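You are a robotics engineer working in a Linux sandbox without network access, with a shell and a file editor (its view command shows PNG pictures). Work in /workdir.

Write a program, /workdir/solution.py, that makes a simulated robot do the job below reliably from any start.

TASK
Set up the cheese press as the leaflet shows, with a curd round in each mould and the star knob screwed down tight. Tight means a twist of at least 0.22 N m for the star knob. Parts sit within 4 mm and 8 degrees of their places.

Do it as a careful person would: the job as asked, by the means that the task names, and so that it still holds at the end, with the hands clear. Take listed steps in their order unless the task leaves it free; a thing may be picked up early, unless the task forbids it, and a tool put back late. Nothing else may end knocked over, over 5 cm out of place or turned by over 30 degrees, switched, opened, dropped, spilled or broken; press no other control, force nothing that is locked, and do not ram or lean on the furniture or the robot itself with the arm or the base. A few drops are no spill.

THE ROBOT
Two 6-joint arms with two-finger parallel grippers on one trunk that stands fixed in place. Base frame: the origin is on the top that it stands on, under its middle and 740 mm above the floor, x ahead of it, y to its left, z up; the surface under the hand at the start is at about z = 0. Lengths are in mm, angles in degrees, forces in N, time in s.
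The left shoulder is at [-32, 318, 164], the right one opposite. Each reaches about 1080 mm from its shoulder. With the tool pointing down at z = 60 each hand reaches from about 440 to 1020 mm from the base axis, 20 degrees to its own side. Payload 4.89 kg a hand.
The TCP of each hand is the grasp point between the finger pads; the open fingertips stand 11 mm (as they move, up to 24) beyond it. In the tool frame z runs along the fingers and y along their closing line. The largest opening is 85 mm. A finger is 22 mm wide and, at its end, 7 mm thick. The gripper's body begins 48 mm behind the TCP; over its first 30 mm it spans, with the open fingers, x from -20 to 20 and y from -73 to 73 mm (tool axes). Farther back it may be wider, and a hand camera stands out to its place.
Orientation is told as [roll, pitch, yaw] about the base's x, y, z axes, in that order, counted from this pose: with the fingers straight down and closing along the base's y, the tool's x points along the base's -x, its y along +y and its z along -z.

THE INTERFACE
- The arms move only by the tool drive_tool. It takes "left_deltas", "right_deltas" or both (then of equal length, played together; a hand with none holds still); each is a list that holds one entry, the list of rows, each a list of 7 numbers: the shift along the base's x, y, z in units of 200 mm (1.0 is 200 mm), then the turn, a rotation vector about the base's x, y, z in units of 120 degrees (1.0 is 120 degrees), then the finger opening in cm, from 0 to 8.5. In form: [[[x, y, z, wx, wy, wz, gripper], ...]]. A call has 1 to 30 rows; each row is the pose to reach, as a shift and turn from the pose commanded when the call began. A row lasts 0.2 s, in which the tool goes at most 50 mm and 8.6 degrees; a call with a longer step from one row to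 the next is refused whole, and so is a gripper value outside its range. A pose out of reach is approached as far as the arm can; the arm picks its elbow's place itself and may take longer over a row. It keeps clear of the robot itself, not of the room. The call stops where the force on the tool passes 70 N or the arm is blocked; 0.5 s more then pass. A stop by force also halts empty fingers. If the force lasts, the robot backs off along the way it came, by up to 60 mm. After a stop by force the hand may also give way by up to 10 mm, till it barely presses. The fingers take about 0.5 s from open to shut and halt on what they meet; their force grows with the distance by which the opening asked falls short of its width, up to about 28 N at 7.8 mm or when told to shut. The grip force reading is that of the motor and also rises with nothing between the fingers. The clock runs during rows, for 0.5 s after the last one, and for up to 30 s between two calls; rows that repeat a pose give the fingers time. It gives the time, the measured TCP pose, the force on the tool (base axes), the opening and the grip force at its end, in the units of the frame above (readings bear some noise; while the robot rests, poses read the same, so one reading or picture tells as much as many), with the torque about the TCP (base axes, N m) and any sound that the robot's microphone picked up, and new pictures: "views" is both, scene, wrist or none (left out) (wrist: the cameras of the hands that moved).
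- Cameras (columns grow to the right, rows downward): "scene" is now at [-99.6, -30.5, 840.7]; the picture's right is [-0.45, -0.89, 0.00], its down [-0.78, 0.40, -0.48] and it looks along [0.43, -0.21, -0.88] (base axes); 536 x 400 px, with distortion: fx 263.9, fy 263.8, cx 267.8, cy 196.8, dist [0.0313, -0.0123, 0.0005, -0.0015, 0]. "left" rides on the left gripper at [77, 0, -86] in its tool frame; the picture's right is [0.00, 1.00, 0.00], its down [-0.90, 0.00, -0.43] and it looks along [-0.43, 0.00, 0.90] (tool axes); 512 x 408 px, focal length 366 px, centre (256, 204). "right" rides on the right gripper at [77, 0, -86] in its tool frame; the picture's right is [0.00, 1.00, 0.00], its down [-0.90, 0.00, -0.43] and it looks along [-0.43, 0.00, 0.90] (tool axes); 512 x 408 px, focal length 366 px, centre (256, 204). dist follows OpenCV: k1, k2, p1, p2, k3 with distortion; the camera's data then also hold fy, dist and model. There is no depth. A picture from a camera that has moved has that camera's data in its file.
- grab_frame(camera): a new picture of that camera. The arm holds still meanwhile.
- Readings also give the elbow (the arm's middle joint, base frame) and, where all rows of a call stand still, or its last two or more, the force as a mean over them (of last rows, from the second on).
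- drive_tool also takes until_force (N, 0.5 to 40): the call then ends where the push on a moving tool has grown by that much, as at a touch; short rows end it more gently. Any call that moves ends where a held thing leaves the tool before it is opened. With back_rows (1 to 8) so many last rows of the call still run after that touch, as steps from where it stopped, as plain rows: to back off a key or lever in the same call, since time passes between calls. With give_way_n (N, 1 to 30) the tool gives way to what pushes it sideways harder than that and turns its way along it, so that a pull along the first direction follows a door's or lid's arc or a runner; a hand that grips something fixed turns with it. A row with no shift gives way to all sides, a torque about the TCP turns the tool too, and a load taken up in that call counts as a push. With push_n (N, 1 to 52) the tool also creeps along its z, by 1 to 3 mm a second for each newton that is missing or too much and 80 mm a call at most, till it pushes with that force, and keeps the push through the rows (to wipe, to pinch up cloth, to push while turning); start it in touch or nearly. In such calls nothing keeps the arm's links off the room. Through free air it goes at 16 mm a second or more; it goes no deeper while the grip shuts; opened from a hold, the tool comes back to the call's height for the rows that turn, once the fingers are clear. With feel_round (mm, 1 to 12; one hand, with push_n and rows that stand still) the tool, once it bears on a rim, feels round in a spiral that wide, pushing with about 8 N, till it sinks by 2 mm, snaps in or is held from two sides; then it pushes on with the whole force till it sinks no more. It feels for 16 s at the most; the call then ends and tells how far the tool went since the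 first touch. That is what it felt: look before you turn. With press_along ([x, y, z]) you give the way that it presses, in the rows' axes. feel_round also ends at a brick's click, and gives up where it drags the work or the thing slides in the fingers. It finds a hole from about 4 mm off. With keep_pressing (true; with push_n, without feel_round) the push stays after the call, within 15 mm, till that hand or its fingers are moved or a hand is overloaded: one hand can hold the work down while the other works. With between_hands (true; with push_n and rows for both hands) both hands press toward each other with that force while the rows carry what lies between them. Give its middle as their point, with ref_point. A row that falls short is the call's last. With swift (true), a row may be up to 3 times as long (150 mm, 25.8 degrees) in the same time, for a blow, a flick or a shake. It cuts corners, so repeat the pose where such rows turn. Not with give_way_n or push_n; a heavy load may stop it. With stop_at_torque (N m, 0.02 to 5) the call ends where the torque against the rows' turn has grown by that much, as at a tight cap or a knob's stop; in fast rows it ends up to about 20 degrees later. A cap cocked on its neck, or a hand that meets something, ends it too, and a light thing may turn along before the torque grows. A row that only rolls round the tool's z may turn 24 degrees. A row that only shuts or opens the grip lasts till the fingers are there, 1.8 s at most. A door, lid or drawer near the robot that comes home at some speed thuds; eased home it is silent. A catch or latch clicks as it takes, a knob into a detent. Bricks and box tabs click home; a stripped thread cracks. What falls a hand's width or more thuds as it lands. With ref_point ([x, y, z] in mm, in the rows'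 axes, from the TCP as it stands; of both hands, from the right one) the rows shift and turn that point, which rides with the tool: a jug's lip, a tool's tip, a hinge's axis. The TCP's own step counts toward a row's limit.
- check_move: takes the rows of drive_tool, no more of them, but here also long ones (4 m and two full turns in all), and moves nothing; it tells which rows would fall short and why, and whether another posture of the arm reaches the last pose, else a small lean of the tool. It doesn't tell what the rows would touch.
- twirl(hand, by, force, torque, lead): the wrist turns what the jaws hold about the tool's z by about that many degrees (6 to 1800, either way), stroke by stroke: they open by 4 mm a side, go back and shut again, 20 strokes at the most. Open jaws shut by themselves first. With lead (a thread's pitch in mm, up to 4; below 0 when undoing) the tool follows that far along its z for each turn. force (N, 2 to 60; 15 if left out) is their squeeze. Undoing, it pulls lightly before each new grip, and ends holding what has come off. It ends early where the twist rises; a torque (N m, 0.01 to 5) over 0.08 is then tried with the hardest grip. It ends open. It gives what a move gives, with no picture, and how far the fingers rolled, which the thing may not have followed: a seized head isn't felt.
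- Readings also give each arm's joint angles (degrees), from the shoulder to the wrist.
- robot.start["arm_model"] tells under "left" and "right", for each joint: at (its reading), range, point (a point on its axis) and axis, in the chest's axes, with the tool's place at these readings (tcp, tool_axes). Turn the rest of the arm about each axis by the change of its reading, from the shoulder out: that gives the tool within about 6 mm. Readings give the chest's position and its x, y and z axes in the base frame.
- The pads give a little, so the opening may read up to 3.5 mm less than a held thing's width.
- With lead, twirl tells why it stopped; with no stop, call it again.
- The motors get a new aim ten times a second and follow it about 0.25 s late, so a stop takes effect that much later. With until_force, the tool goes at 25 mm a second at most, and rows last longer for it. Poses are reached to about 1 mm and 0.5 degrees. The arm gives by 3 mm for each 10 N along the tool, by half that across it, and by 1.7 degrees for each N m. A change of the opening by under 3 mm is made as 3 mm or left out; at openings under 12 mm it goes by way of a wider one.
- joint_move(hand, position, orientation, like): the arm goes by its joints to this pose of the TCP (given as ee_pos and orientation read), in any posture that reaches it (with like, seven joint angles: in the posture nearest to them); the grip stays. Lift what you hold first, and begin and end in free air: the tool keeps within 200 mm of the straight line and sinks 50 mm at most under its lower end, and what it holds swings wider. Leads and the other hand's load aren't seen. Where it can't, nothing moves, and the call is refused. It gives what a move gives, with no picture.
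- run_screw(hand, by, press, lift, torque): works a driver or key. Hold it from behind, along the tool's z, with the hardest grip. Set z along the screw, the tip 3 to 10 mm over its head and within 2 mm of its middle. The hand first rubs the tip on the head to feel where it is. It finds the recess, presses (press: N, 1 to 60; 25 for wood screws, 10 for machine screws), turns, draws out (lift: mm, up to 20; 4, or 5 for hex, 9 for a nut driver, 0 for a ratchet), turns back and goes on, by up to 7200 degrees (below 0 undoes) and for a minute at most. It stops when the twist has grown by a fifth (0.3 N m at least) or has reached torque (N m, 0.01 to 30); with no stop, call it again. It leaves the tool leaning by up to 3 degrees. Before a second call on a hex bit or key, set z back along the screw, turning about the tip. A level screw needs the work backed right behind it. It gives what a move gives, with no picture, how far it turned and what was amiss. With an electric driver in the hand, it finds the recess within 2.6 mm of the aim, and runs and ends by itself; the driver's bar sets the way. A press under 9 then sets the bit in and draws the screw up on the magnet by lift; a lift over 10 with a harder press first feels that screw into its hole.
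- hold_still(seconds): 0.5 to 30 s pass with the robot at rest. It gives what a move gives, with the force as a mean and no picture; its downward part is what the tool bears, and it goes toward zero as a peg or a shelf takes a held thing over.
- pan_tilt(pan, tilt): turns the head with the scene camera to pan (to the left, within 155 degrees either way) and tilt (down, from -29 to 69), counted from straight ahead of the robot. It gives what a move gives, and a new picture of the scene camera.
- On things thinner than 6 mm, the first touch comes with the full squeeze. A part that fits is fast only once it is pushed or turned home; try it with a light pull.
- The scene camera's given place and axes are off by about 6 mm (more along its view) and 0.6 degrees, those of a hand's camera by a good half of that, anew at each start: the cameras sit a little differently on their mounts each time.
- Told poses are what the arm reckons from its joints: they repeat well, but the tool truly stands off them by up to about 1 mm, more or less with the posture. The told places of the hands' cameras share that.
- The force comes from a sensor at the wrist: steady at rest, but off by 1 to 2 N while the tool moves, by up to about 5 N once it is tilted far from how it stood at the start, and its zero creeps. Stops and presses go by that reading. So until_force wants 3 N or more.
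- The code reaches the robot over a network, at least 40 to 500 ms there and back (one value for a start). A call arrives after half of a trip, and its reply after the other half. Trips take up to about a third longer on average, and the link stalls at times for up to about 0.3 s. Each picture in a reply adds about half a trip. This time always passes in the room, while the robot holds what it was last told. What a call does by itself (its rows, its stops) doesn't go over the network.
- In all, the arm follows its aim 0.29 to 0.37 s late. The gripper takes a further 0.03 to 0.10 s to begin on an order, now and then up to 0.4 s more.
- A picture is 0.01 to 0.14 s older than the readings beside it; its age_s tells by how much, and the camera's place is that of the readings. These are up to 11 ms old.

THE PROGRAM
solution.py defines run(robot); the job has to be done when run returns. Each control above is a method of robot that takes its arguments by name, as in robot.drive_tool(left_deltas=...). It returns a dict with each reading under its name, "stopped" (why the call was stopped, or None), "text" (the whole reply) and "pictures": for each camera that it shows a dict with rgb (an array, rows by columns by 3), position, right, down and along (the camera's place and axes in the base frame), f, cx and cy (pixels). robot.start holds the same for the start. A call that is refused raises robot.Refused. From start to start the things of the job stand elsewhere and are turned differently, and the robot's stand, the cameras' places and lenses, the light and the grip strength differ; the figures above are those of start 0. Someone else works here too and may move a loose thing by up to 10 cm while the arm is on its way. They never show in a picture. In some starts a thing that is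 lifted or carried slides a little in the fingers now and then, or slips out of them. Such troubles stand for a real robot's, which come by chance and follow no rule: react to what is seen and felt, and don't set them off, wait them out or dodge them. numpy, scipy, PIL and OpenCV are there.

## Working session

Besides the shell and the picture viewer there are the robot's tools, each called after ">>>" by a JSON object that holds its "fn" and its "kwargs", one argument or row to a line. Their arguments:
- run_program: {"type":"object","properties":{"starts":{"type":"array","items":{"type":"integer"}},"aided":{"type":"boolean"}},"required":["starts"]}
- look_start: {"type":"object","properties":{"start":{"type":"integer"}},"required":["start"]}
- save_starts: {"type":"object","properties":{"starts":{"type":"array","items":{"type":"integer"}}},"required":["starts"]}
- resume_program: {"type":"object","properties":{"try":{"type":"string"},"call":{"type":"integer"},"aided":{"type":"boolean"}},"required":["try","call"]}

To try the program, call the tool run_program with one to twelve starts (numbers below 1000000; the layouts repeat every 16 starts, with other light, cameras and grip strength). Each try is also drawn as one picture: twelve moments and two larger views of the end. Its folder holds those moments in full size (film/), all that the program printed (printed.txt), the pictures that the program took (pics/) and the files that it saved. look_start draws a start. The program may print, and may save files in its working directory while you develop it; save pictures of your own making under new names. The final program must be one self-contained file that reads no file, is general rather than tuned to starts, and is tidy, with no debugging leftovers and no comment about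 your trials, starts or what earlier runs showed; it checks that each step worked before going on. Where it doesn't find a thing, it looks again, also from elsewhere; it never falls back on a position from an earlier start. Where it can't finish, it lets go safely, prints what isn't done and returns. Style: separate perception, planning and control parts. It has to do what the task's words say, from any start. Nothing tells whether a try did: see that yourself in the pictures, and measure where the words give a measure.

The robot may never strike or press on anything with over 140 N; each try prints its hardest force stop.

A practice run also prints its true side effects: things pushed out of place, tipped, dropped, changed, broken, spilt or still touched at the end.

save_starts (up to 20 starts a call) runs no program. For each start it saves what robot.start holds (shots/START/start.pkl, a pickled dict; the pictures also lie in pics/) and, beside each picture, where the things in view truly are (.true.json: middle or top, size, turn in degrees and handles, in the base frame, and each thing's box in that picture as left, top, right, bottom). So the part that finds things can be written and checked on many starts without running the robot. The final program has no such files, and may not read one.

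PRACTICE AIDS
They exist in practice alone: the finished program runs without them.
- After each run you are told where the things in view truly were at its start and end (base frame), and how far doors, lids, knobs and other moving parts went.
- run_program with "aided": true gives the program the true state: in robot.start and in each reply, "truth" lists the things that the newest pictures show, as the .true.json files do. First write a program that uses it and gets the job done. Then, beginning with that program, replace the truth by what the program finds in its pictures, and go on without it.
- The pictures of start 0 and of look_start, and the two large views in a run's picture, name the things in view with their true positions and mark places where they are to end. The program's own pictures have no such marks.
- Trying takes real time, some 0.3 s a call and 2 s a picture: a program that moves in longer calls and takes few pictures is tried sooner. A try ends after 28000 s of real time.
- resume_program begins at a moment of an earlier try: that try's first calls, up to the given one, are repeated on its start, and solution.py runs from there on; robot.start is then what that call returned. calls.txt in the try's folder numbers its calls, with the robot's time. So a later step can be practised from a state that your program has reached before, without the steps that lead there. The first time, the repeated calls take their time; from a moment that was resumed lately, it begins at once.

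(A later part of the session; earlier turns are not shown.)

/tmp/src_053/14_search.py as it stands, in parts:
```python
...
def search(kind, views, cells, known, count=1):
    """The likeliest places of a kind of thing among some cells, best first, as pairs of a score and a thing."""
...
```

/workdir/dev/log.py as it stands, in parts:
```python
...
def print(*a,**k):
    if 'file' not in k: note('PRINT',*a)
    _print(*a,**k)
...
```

```bash
cd /workdir/dev; sed -n 111,175p ../runs/058_start117/notes.txt | cut -c1-200
```

```text
190@411 placed 1 0.63 [-0.3 -0.1 -0.3] [ 0.2  0.2 -0. ] [0.94]
190@411 STEP follower
190@411 plan follower left 0 -1 30 68
190@411 rest right [16.  -5.  40.  35.  90.  46.7] -58
193@420 locate follower [[0.8, 0.8], [0.77, 0.81], [0.77, 0.81], [0.77, 0.81], [0.76, 0.8], [0.76, 0.8], [0.77, 0.81]]
193@420 hover follower 1.6 [ 595.  -189.7    0.3] 0.0
195@425        feel {'until_force': 5.0} z 38.7 F [-0.7, 0.2, -0.1] T [-0.03, -0.13, 0.02] w 42.0 0.1  
196@425 down 0.77 [-0.3 -0.3  1.1]
197@426        grip {} z 38.9 F [-0.5, 0.3, 0.5] T [-0.04, -0.12, 0.02] w 23.6 19.8  
199@428 held [0.65, 0.65, 0.65, 0.65] 6 0.65 [-0.  -0.1 -0.1] [ 0.  0. -0.] 23.6
201@432 held [0.38, 0.36, 0.69, 0.67] 6 0.69 [1.3 1.  0.1] [ 0.  -0.1  0. ] 23.6
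201@432 guide mould 0.94 [-0.2  0.2 -0.1]
203@438        feel {'until_force': 5.0} z 132.4 F [-0.2, -0.4, 0.2] T [0.04, -0.05, 0.0] w 23.6 19.7  
204@438 held [0.53, 0.51, 0.53, 0.51] 44 0.53 [-0.2 -0.3  0.1] [ 0.  -0.1  0. ] 23.6
206@442        feel {'until_force': 4.5} z 118.7 F [0.0, -0.2, 0.1] T [-0.02, -0.02, 0.02] w 23.6 19.6 stopped in row 9 (left hand): the force on the tool changed by as much as was asked; the commande
206@442 lowered 0.0 3.0
207@442 held [0.32, 0.25, 0.34, 0.27] 80 0.34 [0.3 0.1 0. ] [-0.  0. -0.] 23.6
208@461        feel_round {'feel_round': 4.0, 'push_n': 8.0, 'press_along': [0, 0, -1]} z 108.1 F [-7.3, 1.6, 9.2] T [-0.05, 0.18, 0.01] w 24.0 19.8  
208@461       text: ['the left tool went since the first touch: [4.4, -0.2, -6.4]']
208@461 lowered 0.0 -7.9
208@461 lowered 0.0 -7.9
209@463        grip {} z 109.5 F [-0.3, 0.1, -0.5] T [-0.03, -0.06, 0.0] w 35.5 0.2  
211@465 placed 1 0.76 [-0.1  2.4  0.3] [ 0.  -0.3 -0. ] [0.96]
211@465 STEP follower
211@465 plan follower right 0 1 30 66
211@465 rest left [ 0.  -5.  40.  35.  90.  16.1] -59
214@475 locate follower [[0.71, 0.71], [0.67, 0.71], [0.66, 0.7], [0.66, 0.7], [0.66, 0.7], [0.66, 0.7], [0.66, 0.7]]
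214@475 hover follower 2.9 [ 610.5 -339.7    0.3] 0.0
216@480        feel {'until_force': 5.0} z 38.3 F [0.3, -0.2, 0.5] T [0.06, 0.02, -0.02] w 42.0 0.2  
217@480 down 0.7 [-0.3  0.   0.5]
218@482        grip {} z 38.5 F [-0.2, -0.3, 1.2] T [0.09, -0.01, -0.02] w 24.0 19.4  
220@483 held [0.64, 0.58, 0.65, 0.47] 30 0.65 [ 0.1 -0.2 -0. ] [ 0.1  0.  -0. ] 24.0
222@487 held [0.69, 0.62, 0.69, 0.62] 6 0.69 [ 0.3 -0.4 -0. ] [ 0.  0. -0.] 24.0
222@487 guide mould 0.94 [-0.2  1.1 -0.3]
224@494        feel {'until_force': 5.0} z 132.0 F [0.3, -0.6, 0.1] T [0.1, 0.04, -0.01] w 24.0 20.2  
225@494 held [0.66, 0.6, 0.66, 0.6] 6 0.66 [-0.1  0.1 -0.1] [ 0.  0. -0.] 24.0
227@497        feel {'until_force': 4.5} z 114.8 F [0.3, -0.1, 1.8] T [0.1, 0.08, 0.01] w 24.0 20.3  
227@497 lowered 0.0 -0.2
228@498        feel {'until_force': 4.5} z 113.3 F [0.0, -0.3, 2.5] T [0.13, 0.04, 0.0] w 24.0 19.8  
228@498 lowered 0.0 -1.7
229@499        grip {} z 113.3 F [0.6, -0.8, 1.7] T [0.11, 0.11, 0.01] w 35.5 0.2  
231@502 placed 1 0.71 [-0.1  0.1  0.5] [-0.1  0.1 -0. ] [0.96]
231@502 STEP bar
231@502 plan bar left 0 0 30 54
231@502 rest right [-112.    -5.    40.    35.    90.    61.3] -71
234@514 locate bar [[0.93, 0.93]]
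234@514 hover bar 1.0 [  39.1 -183.9    0.7] 0.0
236@519        feel {'until_force': 5.0} z 30.3 F [-0.3, -0.3, -0.1] T [0.04, -0.07, 0.02] w 47.6 0.1  
237@519 down 0.91 [-0.3 -0.1  0.7]
238@520        grip {} z 30.5 F [-0.1, -0.3, 0.0] T [0.06, -0.04, 0.01] w 34.0 22.3  
240@522 held [0.85, 0.74, 0.85, 0.75] 6 0.85 [-0.2  0.8 -0.1] [ 0.  -0.1 -0. ] 34.0
242@524 held [0.84, 0.77, 0.84, 0.77] 6 0.84 [ 0.1 -0.2 -0.1] [-0.  -0.  -0.1] 34.0
242@524 guide base 0.74 [0.6 0.1 0.1]
242@524 guide follower 0.75 [-0.7 -0.2  0. ]
242@524 guide follower 0.8 [1.1 1.3 0.7]
244@527        feel {'until_force': 5.0} z 220.2 F [0.1, -0.1, -0.8] T [-0.01, -0.01, 0.02] w 34.0 22.9  
245@527 held [0.88, 0.78, 0.87, 0.77] 6 0.88 [ 0.1  0.3 -0.1] [-0.  -0.1  0.1] 34.0
247@531        feel {'until_force': 4.5} z 201.2 F [0.1, -0.3, -0.7] T [0.02, -0.03, 0.02] w 34.0 22.9  
247@531 lowered 59.5 0.0
248@534        feel {'until_force': 8.0} z 151.8 F [-0.4, -0.2, -0.8] T [0.02, -0.08, 0.04] w 34.0 22.5  
248@534 lowered 10.0 0.1
249@536        feel {'until_force': 4.5} z 140.6 F [-0.3, 0.2, 2.8] T [0.12, 0.1, 0.06] w 34.0 22.7  
249@536 lowered 0.0 -1.1
250@537        grip {} z 139.4 F [-0.1, -0.1, 0.2] T [0.0, -0.05, 0.03] w 44.9 0.1  
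252@539 placed 1 0.88 [-0.5  0.4 -0.3] [ 0.8  0.8 -0.1] [0.95]
```

```bash
cd /workdir/dev; cat > t50.py <<'EOF'
"""curd carries: tilt at pick, force, outcome"""
import glob,re,os
rows=[]
for d in sorted(glob.glob('/workdir/runs/0[345]*_start*')):
    run=os.path.basename(d)
    if not os.path.exists(d+'/notes.txt'): continue
    N=open(d+'/notes.txt').read().split('\n');cur=None
    for i,l in enumerate(N):
        m=re.search(r'hover curd \S+ \[(.*?)\] (\S+)',l)
        if m: cur=dict(run=run,n=l.split('@')[0],tilt=float(m.group(2)),z=float(m.group(1).split()[2]),f=None,held=0);continue
        if cur is None: continue
        m=re.search(r'grip \{\} z ([\d.]+) .* w ([\d.]+) ([\d.]+)',l)
        if m and float(m.group(2))<47: cur['f']=(float(m.group(2)),float(m.group(3)));cur['zg']=float(m.group(1))
        if ' held ' in l and 'held thing' not in l: cur['held']+=1
        m2=re.search(r'(\w+) \{.*\} z ([\d.]+).*row (\d+).*left the tool',l)
        if m2 and m2.group(1)!='grip': cur.setdefault('L',[]).append((m2.group(1),float(m2.group(2)),int(m2.group(3)),cur['held']))
        if 'has slipped' in l and cur['f']: cur['slip']=1;rows.append(cur);cur=None;continue
        if m and float(m.group(2))>55 and cur['f'] and 'has slipped' not in N[i+1]: rows.append(cur);cur=None
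for name,sel in (('upright',lambda r:r['tilt']<3),('tilted',lambda r:3<=r['tilt']<45),('lying',lambda r:r['tilt']>=45)):
    s=[r for r in rows if sel(r)];print(name,len(s),sum(r.get('slip',0) for r in s))
for r in rows:
    if r.get('slip') or r.get('L') or r['tilt']>3: print(r)
EOF
python3 t50.py
```

```text
upright 173 13
tilted 52 9
lying 9 1
{'run': '032_start27', 'n': '177', 'tilt': 0.0, 'z': -0.6, 'f': (43.2, 2.0), 'held': 2, 'zg': 57.4, 'L': [('play', 282.9, 23, 1)], 'slip': 1}
{'run': '033_start9', 'n': '165', 'tilt': 12.4, 'z': 4.1, 'f': (43.9, 1.3), 'held': 3, 'zg': 63.5}
{'run': '035_start27', 'n': '260', 'tilt': 56.8, 'z': 18.1, 'f': (43.7, 1.6), 'held': 1, 'zg': 54.2, 'L': [('play', 99.8, 3, 0)], 'slip': 1}
{'run': '035_start27', 'n': '277', 'tilt': 0.0, 'z': -0.0, 'f': (42.8, 2.0), 'held': 1, 'zg': 57.5, 'L': [('play', 146.9, 5, 0)], 'slip': 1}
{'run': '037_start33', 'n': '158', 'tilt': 10.6, 'z': 4.1, 'f': (42.8, 11.2), 'held': 1, 'zg': 62.0, 'L': [('play', 78.6, 2, 0)], 'slip': 1}
{'run': '037_start33', 'n': '176', 'tilt': 10.3, 'z': 4.4, 'f': (44.8, 4.1), 'held': 1, 'zg': 60.5, 'L': [('play', 103.2, 3, 0)], 'slip': 1}
{'run': '037_start33', 'n': '195', 'tilt': 9.6, 'z': 4.0, 'f': (43.6, 2.4), 'held': 3, 'zg': 61.0}
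{'run': '037_start33', 'n': '218', 'tilt': 9.2, 'z': 3.6, 'f': (42.4, 10.0), 'held': 1, 'zg': 60.7, 'L': [('play', 77.8, 2, 0)], 'slip': 1}
{'run': '037_start33', 'n': '234', 'tilt': 9.2, 'z': 3.9, 'f': (43.6, 1.7), 'held': 3, 'zg': 60.7}
{'run': '037_start38', 'n': '182', 'tilt': 9.4, 'z': 2.8, 'f': (42.5, 6.0), 'held': 3, 'zg': 58.5}
{'run': '037_start42', 'n': '160', 'tilt': 12.2, 'z': 4.0, 'f': (44.9, 2.2), 'held': 3, 'zg': 59.5}
{'run': '038_start33', 'n': '158', 'tilt': 10.6, 'z': 4.1, 'f': (44.4, 1.1), 'held': 0, 'zg': 60.2}
{'run': '041_start40', 'n': '154', 'tilt': 0.0, 'z': -0.2, 'f': (42.8, 2.1), 'held': 1, 'zg': 58.1, 'L': [('play', 147.5, 5, 0)], 'slip': 1}
{'run': '041_start41', 'n': '148', 'tilt': 0.0, 'z': -0.6, 'f': (44.0, 1.7), 'held': 1, 'zg': 57.0, 'L': [('play', 139.6, 6, 0)], 'slip': 1}
{'run': '041_start41', 'n': '167', 'tilt': 12.3, 'z': 4.0, 'f': (43.5, 2.5), 'held': 3, 'zg': 63.0}
{'run': '041_start41', 'n': '192', 'tilt': 90.0, 'z': 24.3, 'f': (43.5, 1.6), 'held': 2, 'zg': 33.2}
{'run': '041_start45', 'n': '203', 'tilt': 11.9, 'z': 4.2, 'f': (43.8, 2.0), 'held': 3, 'zg': 60.2}
{'run': '041_start46', 'n': '168', 'tilt': 10.1, 'z': 3.5, 'f': (41.5, 2.3), 'held': 3, 'zg': 63.3}
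{'run': '043_start48', 'n': '144', 'tilt': 0.0, 'z': 0.1, 'f': (44.2, 1.2), 'held': 1, 'zg': 58.1, 'L': [('play', 147.2, 5, 0)], 'slip': 1}
{'run': '043_start48', 'n': '194', 'tilt': 90.0, 'z': 23.9, 'f': (44.2, 1.8), 'held': 6, 'zg': 32.2, 'L': [('play', 121.9, 1, 4)]}
{'run': '043_start49', 'n': '141', 'tilt': 10.7, 'z': 3.5, 'f': (44.0, 1.9), 'held': 3, 'zg': 60.4}
{'run': '043_start49', 'n': '165', 'tilt': 9.1, 'z': 4.1, 'f': (43.7, 1.6), 'held': 3, 'zg': 61.2}
{'run': '043_start52', 'n': '167', 'tilt': 0.1, 'z': 5.0, 'f': (42.8, 2.3), 'held': 2, 'zg': 62.8, 'L': [('play', 164.5, 6, 1)], 'slip': 1}
{'run': '043_start54', 'n': '160', 'tilt': 9.5, 'z': 2.8, 'f': (43.9, 1.2), 'held': 3, 'zg': 59.4}
{'run': '044_start57', 'n': '185', 'tilt': 12.3, 'z': 4.5, 'f': (43.2, 2.3), 'held': 3, 'zg': 64.5}
{'run': '044_start58', 'n': '170', 'tilt': 12.1, 'z': 4.0, 'f': (42.7, 2.5), 'held': 3, 'zg': 60.0}
{'run': '044_start61', 'n': '170', 'tilt': 12.1, 'z': 4.2, 'f': (43.5, 1.6), 'held': 3, 'zg': 60.4}
{'run': '044_start62', 'n': '181', 'tilt': 10.2, 'z': 3.6, 'f': (42.8, 2.0), 'held': 3, 'zg': 63.0}
{'run': '046_start65', 'n': '144', 'tilt': 10.7, 'z': 3.7, 'f': (41.6, 2.3), 'held': 3, 'zg': 60.2}
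{'run': '046_start65', 'n': '168', 'tilt': 9.1, 'z': 3.4, 'f': (42.8, 2.0), 'held': 3, 'zg': 60.8}
{'run': '046_start70', 'n': '162', 'tilt': 9.5, 'z': 3.1, 'f': (43.2, 2.7), 'held': 3, 'zg': 60.2}
{'run': '046_start70', 'n': '186', 'tilt': 0.0, 'z': -0.2, 'f': (42.8, 2.8), 'held': 4, 'zg': 57.6, 'L': [('play', 248.6, 14, 1)]}
{'run': '047_start71', 'n': '162', 'tilt': 0.0, 'z': 0.1, 'f': (42.8, 2.8), 'held': 5, 'zg': 57.6, 'L': [('feel', 255.4, 1, 2)]}
{'run': '047_start72', 'n': '149', 'tilt': 0.0, 'z': -0.4, 'f': (42.9, 2.2), 'held': 2, 'zg': 57.3, 'L': [('play', 210.8, 10, 1)], 'slip': 1}
{'run': '047_start74', 'n': '168', 'tilt': 12.1, 'z': 4.1, 'f': (43.9, 1.7), 'held': 3, 'zg': 60.0}
{'run': '047_start77', 'n': '171', 'tilt': 12.0, 'z': 4.0, 'f': (42.8, 1.7), 'held': 3, 'zg': 60.9}
{'run': '047_start86', 'n': '146', 'tilt': 9.8, 'z': 3.3, 'f': (43.2, 1.6), 'held': 1, 'zg': 59.6, 'slip': 1}
{'run': '047_start86', 'n': '165', 'tilt': 9.4, 'z': 3.0, 'f': (43.2, 1.8), 'held': 3, 'zg': 60.3}
{'run': '048_start102', 'n': '170', 'tilt': 9.3, 'z': 3.1, 'f': (44.0, 1.9), 'held': 3, 'zg': 59.8, 'L': [('feel', 196.2, 13, 2)], 'slip': 1}
{'run': '048_start73', 'n': '169', 'tilt': 12.2, 'z': 4.3, 'f': (43.6, 1.5), 'held': 3, 'zg': 63.1}
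{'run': '048_start78', 'n': '177', 'tilt': 10.1, 'z': 3.6, 'f': (43.3, 1.2), 'held': 3, 'zg': 63.6}
{'run': '048_start92', 'n': '170', 'tilt': 0.5, 'z': 5.5, 'f': (42.8, 2.5), 'held': 3, 'zg': 63.5, 'L': [('feel', 198.2, 14, 2)], 'slip': 1}
{'run': '048_start94', 'n': '176', 'tilt': 10.4, 'z': 3.7, 'f': (42.9, 2.2), 'held': 3, 'zg': 63.4}
{'run': '049_start108', 'n': '185', 'tilt': 0.4, 'z': 5.0, 'f': (43.2, 2.2), 'held': 1, 'zg': 63.1, 'L': [('play', 147.1, 5, 0)], 'slip': 1}
{'run': '049_start108', 'n': '205', 'tilt': 90.0, 'z': 23.9, 'f': (42.8, 1.5), 'held': 2, 'zg': 32.4}
{'run': '049_start118', 'n': '151', 'tilt': 9.6, 'z': 3.0, 'f': (43.5, 1.6), 'held': 3, 'zg': 59.9}
{'run': '049_start134', 'n': '141', 'tilt': 9.4, 'z': 3.1, 'f': (43.2, 1.9), 'held': 3, 'zg': 59.6}
{'run': '049_start99', 'n': '145', 'tilt': 0.0, 'z': -0.2, 'f': (43.9, 2.1), 'held': 1, 'zg': 57.6, 'L': [('play', 146.3, 5, 0)], 'slip': 1}
{'run': '049_start99', 'n': '190', 'tilt': 90.0, 'z': 22.9, 'f': (43.7, 1.2), 'held': 2, 'zg': 31.2, 'L': [('play', 119.8, 5, 0)]}
{'run': '050_start90', 'n': '162', 'tilt': 12.1, 'z': 4.1, 'f': (43.2, 2.4), 'held': 3, 'zg': 60.7}
{'run': '050_start91', 'n': '183', 'tilt': 0.0, 'z': -0.1, 'f': (44.0, 0.9), 'held': 1, 'zg': 56.9, 'slip': 1}
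{'run': '050_start93', 'n': '168', 'tilt': 12.3, 'z': 4.3, 'f': (43.5, 1.9), 'held': 3, 'zg': 60.6}
{'run': '050_start97', 'n': '153', 'tilt': 11.4, 'z': 4.6, 'f': (43.1, 1.8), 'held': 3, 'zg': 61.6}
{'run': '050_start97', 'n': '177', 'tilt': 9.1, 'z': 2.9, 'f': (43.1, 1.6), 'held': 3, 'zg': 59.3}
{'run': '051_start91', 'n': '244', 'tilt': 90.0, 'z': 23.7, 'f': (43.7, 0.8), 'held': 2, 'zg': 33.1}
{'run': '051_start91', 'n': '265', 'tilt': 90.0, 'z': 23.8, 'f': (43.1, 1.1), 'held': 2, 'zg': 32.4, 'L': [('play', 89.8, 4, 0)]}
{'run': '052_start105', 'n': '173', 'tilt': 12.4, 'z': 4.3, 'f': (43.2, 2.6), 'held': 3, 'zg': 63.8}
{'run': '052_start109', 'n': '181', 'tilt': 12.1, 'z': 4.3, 'f': (43.2, 1.8), 'held': 3, 'zg': 60.1}
{'run': '052_start110', 'n': '168', 'tilt': 10.1, 'z': 3.9, 'f': (42.8, 2.9), 'held': 3, 'zg': 64.0}
{'run': '052_start115', 'n': '171', 'tilt': 0.0, 'z': -0.4, 'f': (43.2, 1.9), 'held': 4, 'zg': 57.0, 'L': [('play', 253.2, 16, 1)]}
{'run': '052_start81', 'n': '139', 'tilt': 9.2, 'z': 3.6, 'f': (42.5, 2.9), 'held': 3, 'zg': 60.2}
{'run': '052_start81', 'n': '163', 'tilt': 10.4, 'z': 3.9, 'f': (43.5, 1.6), 'held': 3, 'zg': 59.9}
{'run': '053_start106', 'n': '137', 'tilt': 12.2, 'z': 4.3, 'f': (43.2, 2.5), 'held': 3, 'zg': 60.7}
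{'run': '053_start150', 'n': '143', 'tilt': 9.9, 'z': 3.4, 'f': (43.7, 2.2), 'held': 3, 'zg': 60.5}
{'run': '053_start98', 'n': '163', 'tilt': 0.0, 'z': -0.2, 'f': (43.5, 2.5), 'held': 3, 'zg': 59.8, 'L': [('play', 293.4, 23, 1)], 'slip': 1}
{'run': '053_start98', 'n': '221', 'tilt': 90.0, 'z': 23.6, 'f': (43.2, 0.9), 'held': 3, 'zg': 31.5, 'L': [('play', 115.5, 19, 1)]}
{'run': '054_start129', 'n': '144', 'tilt': 10.8, 'z': 4.0, 'f': (43.7, 0.6), 'held': 3, 'zg': 59.5}
{'run': '054_start129', 'n': '170', 'tilt': 9.1, 'z': 3.1, 'f': (42.8, 2.3), 'held': 3, 'zg': 59.6}
{'run': '054_start137', 'n': '174', 'tilt': 12.4, 'z': 4.0, 'f': (43.2, 2.1), 'held': 3, 'zg': 62.7}
{'run': '054_start139', 'n': '149', 'tilt': 0.0, 'z': -0.2, 'f': (43.8, 0.5), 'held': 1, 'zg': 56.9, 'slip': 1}
{'run': '054_start141', 'n': '172', 'tilt': 12.1, 'z': 4.1, 'f': (43.0, 1.5), 'held': 3, 'zg': 60.3}
{'run': '054_start142', 'n': '171', 'tilt': 10.1, 'z': 3.3, 'f': (43.6, 1.6), 'held': 2, 'zg': 62.9, 'L': [('play', 225.7, 5, 1)], 'slip': 1}
{'run': '054_start142', 'n': '194', 'tilt': 89.3, 'z': 22.5, 'f': (42.8, 1.7), 'held': 2, 'zg': 30.5}
{'run': '058_start113', 'n': '146', 'tilt': 10.4, 'z': 3.7, 'f': (43.3, 1.8), 'held': 2, 'zg': 60.1, 'L': [('play', 233.8, 8, 1)], 'slip': 1}
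{'run': '058_start113', 'n': '255', 'tilt': 9.0, 'z': 3.2, 'f': (43.3, 1.2), 'held': 2, 'zg': 59.9, 'L': [('play', 216.7, 15, 1)], 'slip': 1}
{'run': '058_start120', 'n': '176', 'tilt': 0.4, 'z': 5.4, 'f': (42.8, 2.6), 'held': 4, 'zg': 63.1, 'L': [('play', 259.1, 17, 1)]}
{'run': '058_start121', 'n': '178', 'tilt': 12.4, 'z': 4.0, 'f': (43.1, 2.1), 'held': 2, 'zg': 62.8, 'L': [('play', 251.6, 21, 1)], 'slip': 1}
{'run': '058_start122', 'n': '166', 'tilt': 12.0, 'z': 4.1, 'f': (42.9, 2.4), 'held': 3, 'zg': 60.9}
```

View /workdir/runs/058_start113/film.png

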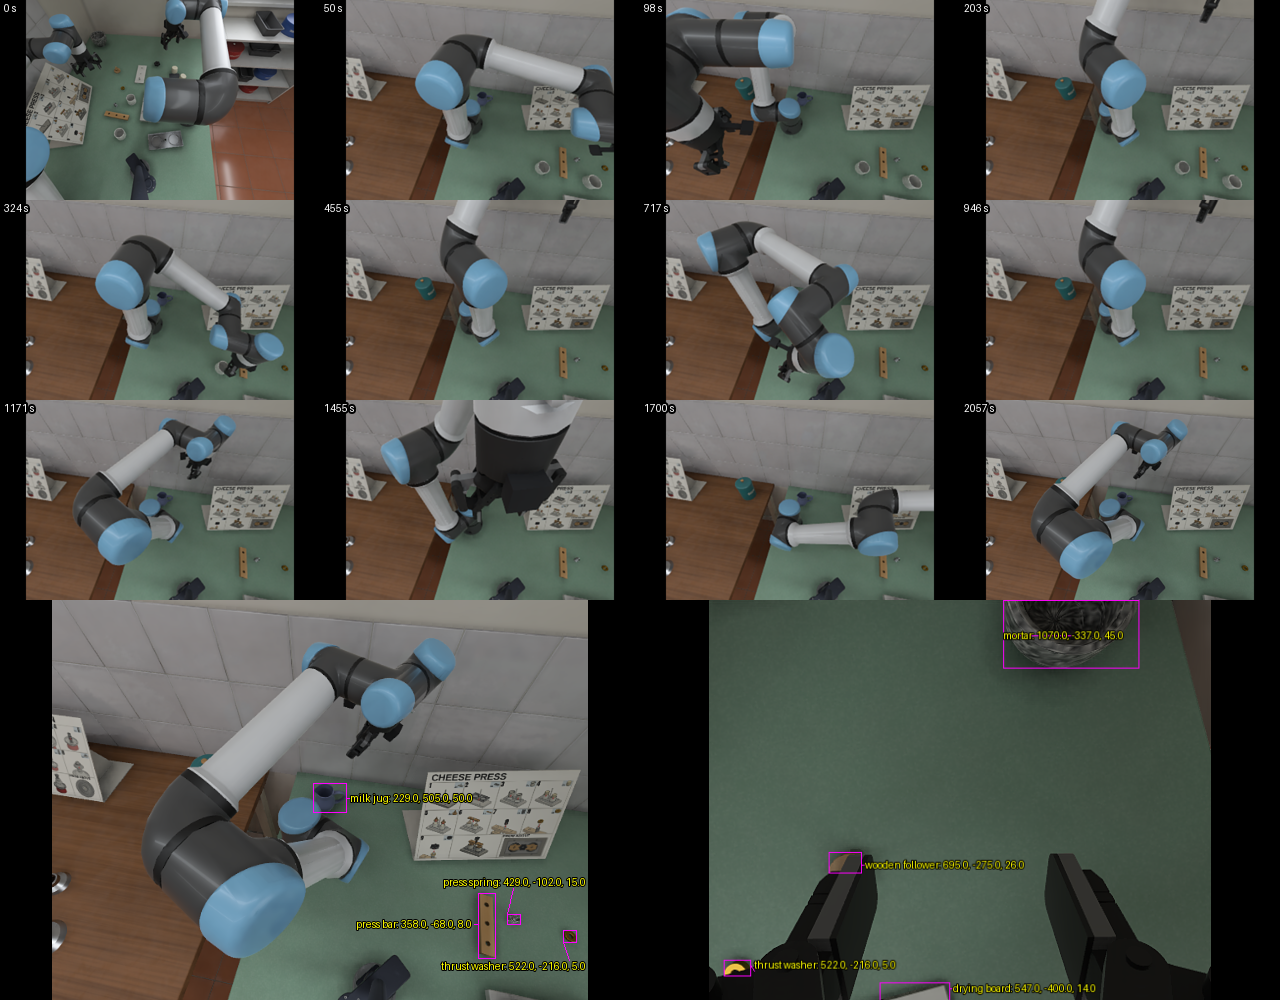

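View /workdir/runs/058_start121/film.png

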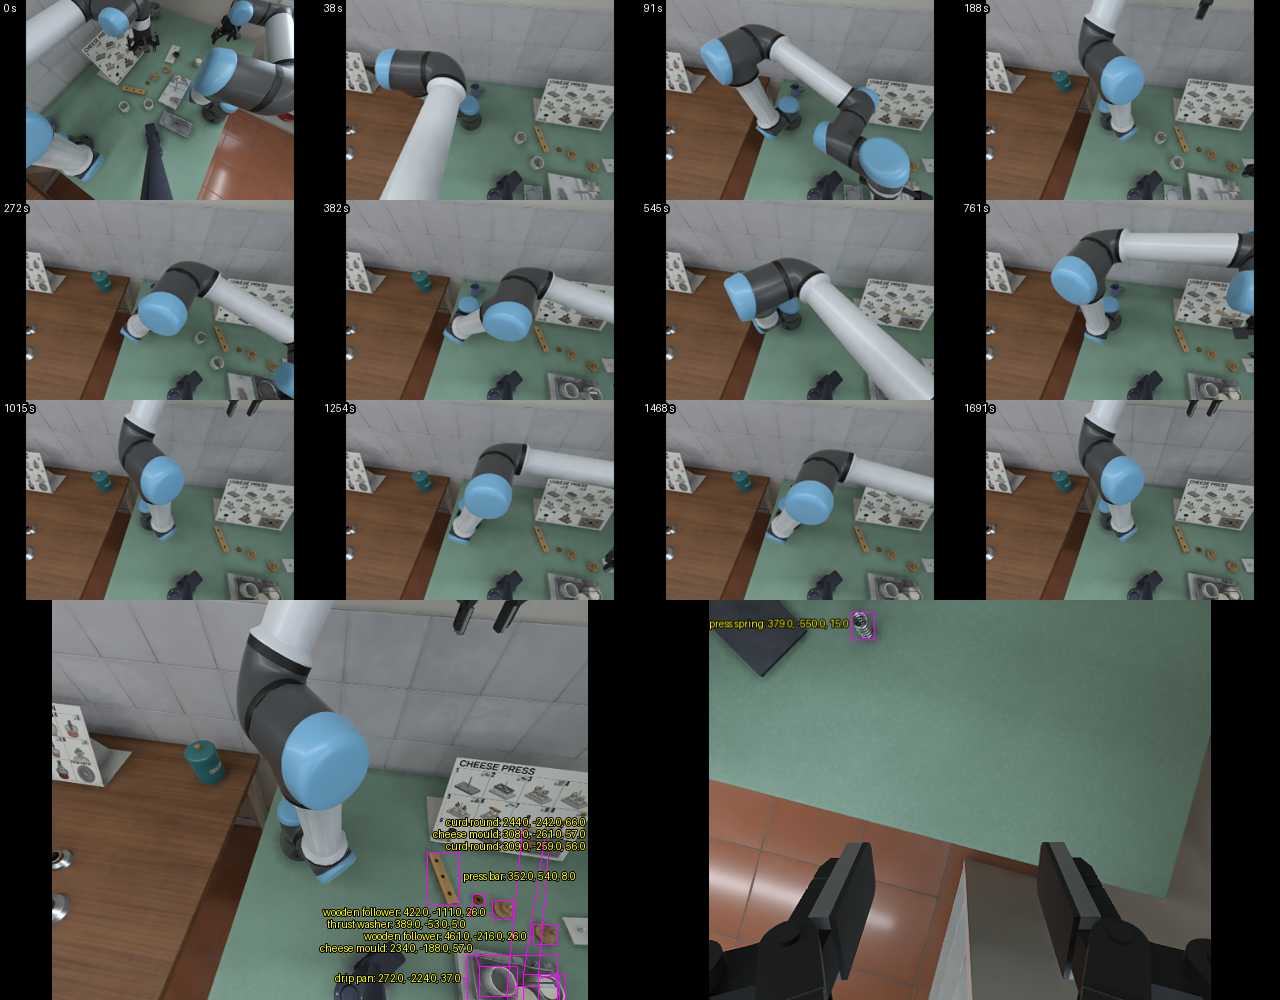

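```bash
cd /workdir/dev; cat > t51.py <<'EOF'
"""carries of all kinds: phase of slips; slides"""
import glob,re,os,collections
import numpy as np
st=collections.defaultdict(lambda:collections.Counter());late=[];slides=collections.defaultdict(list);low=[]
for d in sorted(glob.glob('/workdir/runs/0[45]*_start*')):
    run=os.path.basename(d)
    if not os.path.exists(d+'/notes.txt'): continue
    N=open(d+'/notes.txt').read().split('\n');kind=None;held=0;L=None
    for i,l in enumerate(N):
        m=re.search(r' hover (\w+) ',l)
        if m: kind=m.group(1);held=0;L=None;continue
        if ' down ' in l: st[kind]['grips']+=1
        m=re.search(r' held \[.*?\] \d+ ([\d.]+) \[(.*?)\] \[(.*?)\]',l)
        if m:
            held+=1
            if held>1 and float(m.group(1))>0.45: slides[kind].append((float(m.group(2).split()[2]),run,l.split('@')[0]))
        m2=re.search(r'(\w+) \{.*\} z ([\d.]+).*row (\d+).*left the tool',l)
        if m2 and m2.group(1)!='grip':
            L=(m2.group(1),float(m2.group(2)),int(m2.group(3)),held)
            lost=any('has slipped' in x for x in N[i:i+6])
            st[kind][('lift' if held==0 else 'late')+('_lost' if lost else '_kept')]+=1
            if held: late.append((kind,run,L,lost))
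        m=re.search(r'lowered 0.0 (\S+)',l)
        if m and kind=='follower' and float(m.group(1))>1.0: low.append((run,l, N[i+1][:120],N[i+2][:150]))
for k,v in st.items(): print(k,dict(v))
for x in sorted(late): print(x)
for k,v in slides.items():
    z=np.array([x[0] for x in v]);print(k,len(z),'>1.5:',(z>1.5).sum(),[x for x in v if x[0]>1.5][:12])
for x in low: print(x)
EOF
python3 t51.py; grep -n "ENTRY_HEIGHT\b.*=\|SEAT_HEIGHT =\|RELEASE_ABOVE_SEAT =" -A1 src/*.py | head -20; grep -n '"curd"\|"mould"' src/05_shapes.py; cat ../runs/058_start113/calls.txt | sed -n 155,160p
```

```text
pan {'grips': 106, 'lift_lost': 3}
mould {'grips': 208, 'lift_lost': 6, 'late_lost': 3}
curd {'grips': 209, 'lift_lost': 5, 'late_kept': 6, 'late_lost': 9, 'lift_kept': 2}
follower {'grips': 182, 'lift_lost': 1, 'late_lost': 1}
bar {'grips': 93, 'lift_lost': 3, 'late_lost': 1}
spring {'grips': 94}
washer {'grips': 96, 'lift_lost': 3, 'late_lost': 1}
knob {'grips': 93, 'lift_lost': 1}
('bar', '053_start98', ('play', 207.7, 7, 1), True)
('curd', '043_start48', ('play', 121.9, 1, 4), False)
('curd', '043_start52', ('play', 164.5, 6, 1), True)
('curd', '046_start70', ('play', 248.6, 14, 1), False)
('curd', '047_start71', ('feel', 255.4, 1, 2), False)
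('curd', '047_start72', ('play', 210.8, 10, 1), True)
('curd', '048_start102', ('feel', 196.2, 13, 2), True)
('curd', '048_start92', ('feel', 198.2, 14, 2), True)
('curd', '052_start115', ('play', 253.2, 16, 1), False)
('curd', '053_start98', ('play', 115.5, 19, 1), False)
('curd', '053_start98', ('play', 293.4, 23, 1), True)
('curd', '054_start142', ('play', 225.7, 5, 1), True)
('curd', '058_start113', ('play', 216.7, 15, 1), True)
('curd', '058_start113', ('play', 233.8, 8, 1), True)
('curd', '058_start120', ('play', 259.1, 17, 1), False)
('curd', '058_start121', ('play', 251.6, 21, 1), True)
('follower', '058_start120', ('play', 199.8, 5, 1), True)
('mould', '052_start107', ('play', 245.6, 14, 1), True)
('mould', '052_start112', ('play', 166.8, 4, 1), True)
('mould', '053_start124', ('play', 245.4, 10, 1), True)
('washer', '053_start104', ('play', 138.7, 4, 1), True)
None 1 >1.5: 1 [(5.6, '040_start38', '104')]
pan 217 >1.5: 10 [(1.8, '041_start34', '85'), (2.4, '044_start59', '93'), (4.9, '046_start65', '91'), (3.5, '046_start70', '109'), (2.9, '046_start79', '85'), (5.5, '048_start92', '117'), (2.5, '050_start93', '88'), (3.8, '058_start114', '89'), (1.9, '058_start116', '92'), (2.1, '058_start117', '85')]
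mould 425 >1.5: 9 [(6.7, '041_start34', '129'), (3.4, '043_start51', '107'), (6.3, '044_start59', '134'), (6.9, '044_start62', '119'), (5.3, '046_start79', '113'), (6.9, '052_start81', '103'), (5.6, '052_start81', '107'), (3.5, '053_start106', '131'), (4.2, '054_start141', '133')]
curd 380 >1.5: 15 [(4.2, '044_start62', '170'), (4.5, '046_start65', '156'), (3.0, '046_start65', '180'), (5.9, '046_start70', '198'), (2.0, '047_start71', '178'), (2.6, '047_start76', '178'), (3.5, '048_start92', '182'), (3.1, '049_start99', '203'), (3.0, '052_start112', '215'), (4.6, '052_start115', '183'), (2.4, '053_start124', '205'), (4.1, '053_start98', '233')]
follower 357 >1.5: 6 [(1.9, '041_start45', '239'), (1.9, '046_start70', '242'), (6.0, '047_start76', '243'), (2.2, '048_start87', '230'), (4.6, '049_start108', '257'), (8.9, '053_start124', '245')]
bar 206 >1.5: 7 [(1.7, '041_start45', '282'), (3.0, '043_start51', '270'), (1.7, '044_start57', '256'), (3.7, '047_start72', '278'), (2.6, '047_start76', '262'), (2.3, '053_start101', '249'), (4.5, '058_start120', '286')]
spring 193 >1.5: 1 [(13.3, '044_start59', '266')]
washer 202 >1.5: 1 [(5.5, '053_start101', '286')]
knob 202 >1.5: 0 []
('041_start40', '243@570 lowered 0.0 1.2', "244@571        feel {'until_force': 4.5} z 112.8 F [-1.3, 0.4, 2.1] T [0.03, 0.1, 0.01] w 23.7 30.3  ", '244@571 lowered 0.0 -2.5')
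('041_start45', '241@534 lowered 0.0 2.2', "242@535        feel {'until_force': 4.5} z 115.4 F [-1.0, 0.7, 2.9] T [-0.06, -0.04, 0.01] w 23.4 30.3  ", '242@535 lowered 0.0 -1.4')
('043_start50', '219@507 lowered 0.0 1.1', "220@509        feel {'until_force': 4.5} z 113.4 F [-0.2, -0.3, 2.7] T [0.02, -0.03, 0.03] w 24.0 20.1  ", '220@509 lowered 0.0 -1.4')
('043_start51', '242@533 lowered 0.0 1.9', "243@535        feel {'until_force': 4.5} z 113.4 F [-0.1, 0.1, 0.5] T [-0.03, 0.1, -0.02] w 24.1 22.5  ", '243@535 lowered 0.0 -1.5')
('043_start52', '242@527 lowered 0.0 7.8', '243@527 held [0.71, 0.67, 0.71, 0.67] 6 0.71 [-0.5  0.1 -0. ] [ 0.1 -0.  -0. ] 23.9', "244@536        feel_round {'feel_round': 4.0, 'push_n': 8.0, 'press_along': [0, 0, -1]} z 115.0 F [0.0, 0.9, 2.6] T [-0.07, 0.07, 0.01] w 23.9 27.0 st")
('043_start54', '221@478 lowered 0.0 2.0', "222@479        feel {'until_force': 4.5} z 114.8 F [-0.5, 0.3, 1.2] T [0.15, 0.07, 0.02] w 23.6 25.1 stopped in row 3 (r", '222@479 lowered 0.0 -0.4')
('043_start55', '206@533 lowered 0.0 2.1', "207@535        feel {'until_force': 4.5} z 112.6 F [0.4, 0.6, 3.2] T [-0.14, -0.03, 0.01] w 24.0 33.7  ", '207@535 lowered 0.0 -1.0')
('046_start69', '207@464 lowered 0.0 2.2', "208@466        feel {'until_force': 4.5} z 116.1 F [-0.4, 0.4, 1.8] T [-0.09, -0.03, 0.0] w 23.9 25.3 stopped in row 3 (", '208@466 lowered 0.0 0.8')
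('047_start77', '208@504 lowered 0.0 2.5', "209@506        feel {'until_force': 4.5} z 114.1 F [-0.5, -0.4, 2.2] T [0.08, -0.04, 0.01] w 23.8 25.5 stopped in row 3 ", '209@506 lowered 0.0 -1.0')
('049_start118', '212@526 lowered 0.0 1.2', "213@528        feel {'until_force': 4.5} z 113.8 F [-0.2, 0.2, 3.0] T [-0.08, -0.03, 0.02] w 24.0 19.5  ", '213@528 lowered 0.0 -2.1')
('049_start99', '248@621 lowered 0.0 1.5', "249@622        feel {'until_force': 4.5} z 113.5 F [-0.1, 0.7, 2.3] T [-0.07, -0.03, 0.03] w 24.0 25.0  ", '249@622 lowered 0.0 -1.3')
('050_start88', '209@419 lowered 0.0 1.1', "210@420        feel {'until_force': 4.5} z 113.5 F [0.3, -0.4, 3.0] T [0.06, 0.11, 0.01] w 23.5 30.2  ", '210@420 lowered 0.0 -1.6')
('052_start105', '231@522 lowered 0.0 2.3', "232@524        feel {'until_force': 4.5} z 115.7 F [0.0, 0.4, 1.7] T [-0.05, 0.02, 0.01] w 24.0 20.7 stopped in row 3 (l", '232@524 lowered 0.0 0.9')
('052_start81', '219@504 lowered 0.0 1.8', "220@506        feel {'until_force': 4.5} z 112.9 F [-0.4, 0.4, 2.7] T [-0.09, 0.04, 0.02] w 23.5 24.7  ", '220@506 lowered 0.0 -0.7')
('053_start124', '230@505 lowered 0.0 1.1', "231@506        feel {'until_force': 4.5} z 114.1 F [-0.7, 0.8, 1.2] T [-0.14, -0.09, 0.0] w 23.8 32.4 stopped in row 3 (", '231@506 lowered 0.0 0.2')
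('053_start98', '298@702 lowered 0.0 2.4', "299@703        feel {'until_force': 4.5} z 113.4 F [-0.1, -0.7, 1.6] T [0.05, 0.03, 0.04] w 24.1 19.9  ", '299@703 lowered 0.0 -1.5')
('054_start141', '209@531 lowered 0.0 1.9', "210@532        feel {'until_force': 4.5} z 112.6 F [-1.3, -0.3, 2.7] T [-0.05, -0.06, 0.01] w 24.1 28.8  ", '210@532 lowered 0.0 -1.2')
('058_start117', '206@442 lowered 0.0 3.0', '207@442 held [0.32, 0.25, 0.34, 0.27] 80 0.34 [0.3 0.1 0. ] [-0.  0. -0.] 23.6', "208@461        feel_round {'feel_round': 4.0, 'push_n': 8.0, 'press_along': [0, 0, -1]} z 108.1 F [-7.3, 1.6, 9.2] T [-0.05, 0.18, 0.01] w 24.0 19.8  ")
('058_start123', '224@529 lowered 0.0 1.2', "225@531        feel {'until_force': 4.5} z 113.7 F [-0.8, -0.1, 2.5] T [0.08, -0.09, -0.04] w 23.6 18.9  ", '225@531 lowered 0.0 -1.1')
src/32_press.py:6:SEAT_HEIGHT = {"pan": 25.0, "mould": 29.0, "curd": 32.5, "follower": 78.5,
src/32_press.py-7-               "bar": 112.5, "spring": 128.5, "washer": 158.5, "knob": 167.0}
src/32_press.py:8:ENTRY_HEIGHT = {"mould": 37.0, "curd": 85.0, "follower": 85.0}
src/32_press.py:9:RELEASE_ABOVE_SEAT = {"curd": 20.5, "knob": 8.0}
src/32_press.py-10-
32:    "mould": [disc(29, 0, 56, bore=26.2), disc(28, 0, 4)],
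33:    "curd": [disc(24, 3, 43), disc(21.3, 0, 46)],
157:LYING_TILT = {"spring": 90.0, "curd": 90.0, "mould": 90.0, "follower": 117.5}
158:REVERSIBLE = ("spring", "curd")
155 387.6 s drive_tool
156 387.8 s grab_frame
157 390.7 s drive_tool
158 390.9 s grab_frame
159 393.3 s drive_tool
160 393.5 s grab_frame
```

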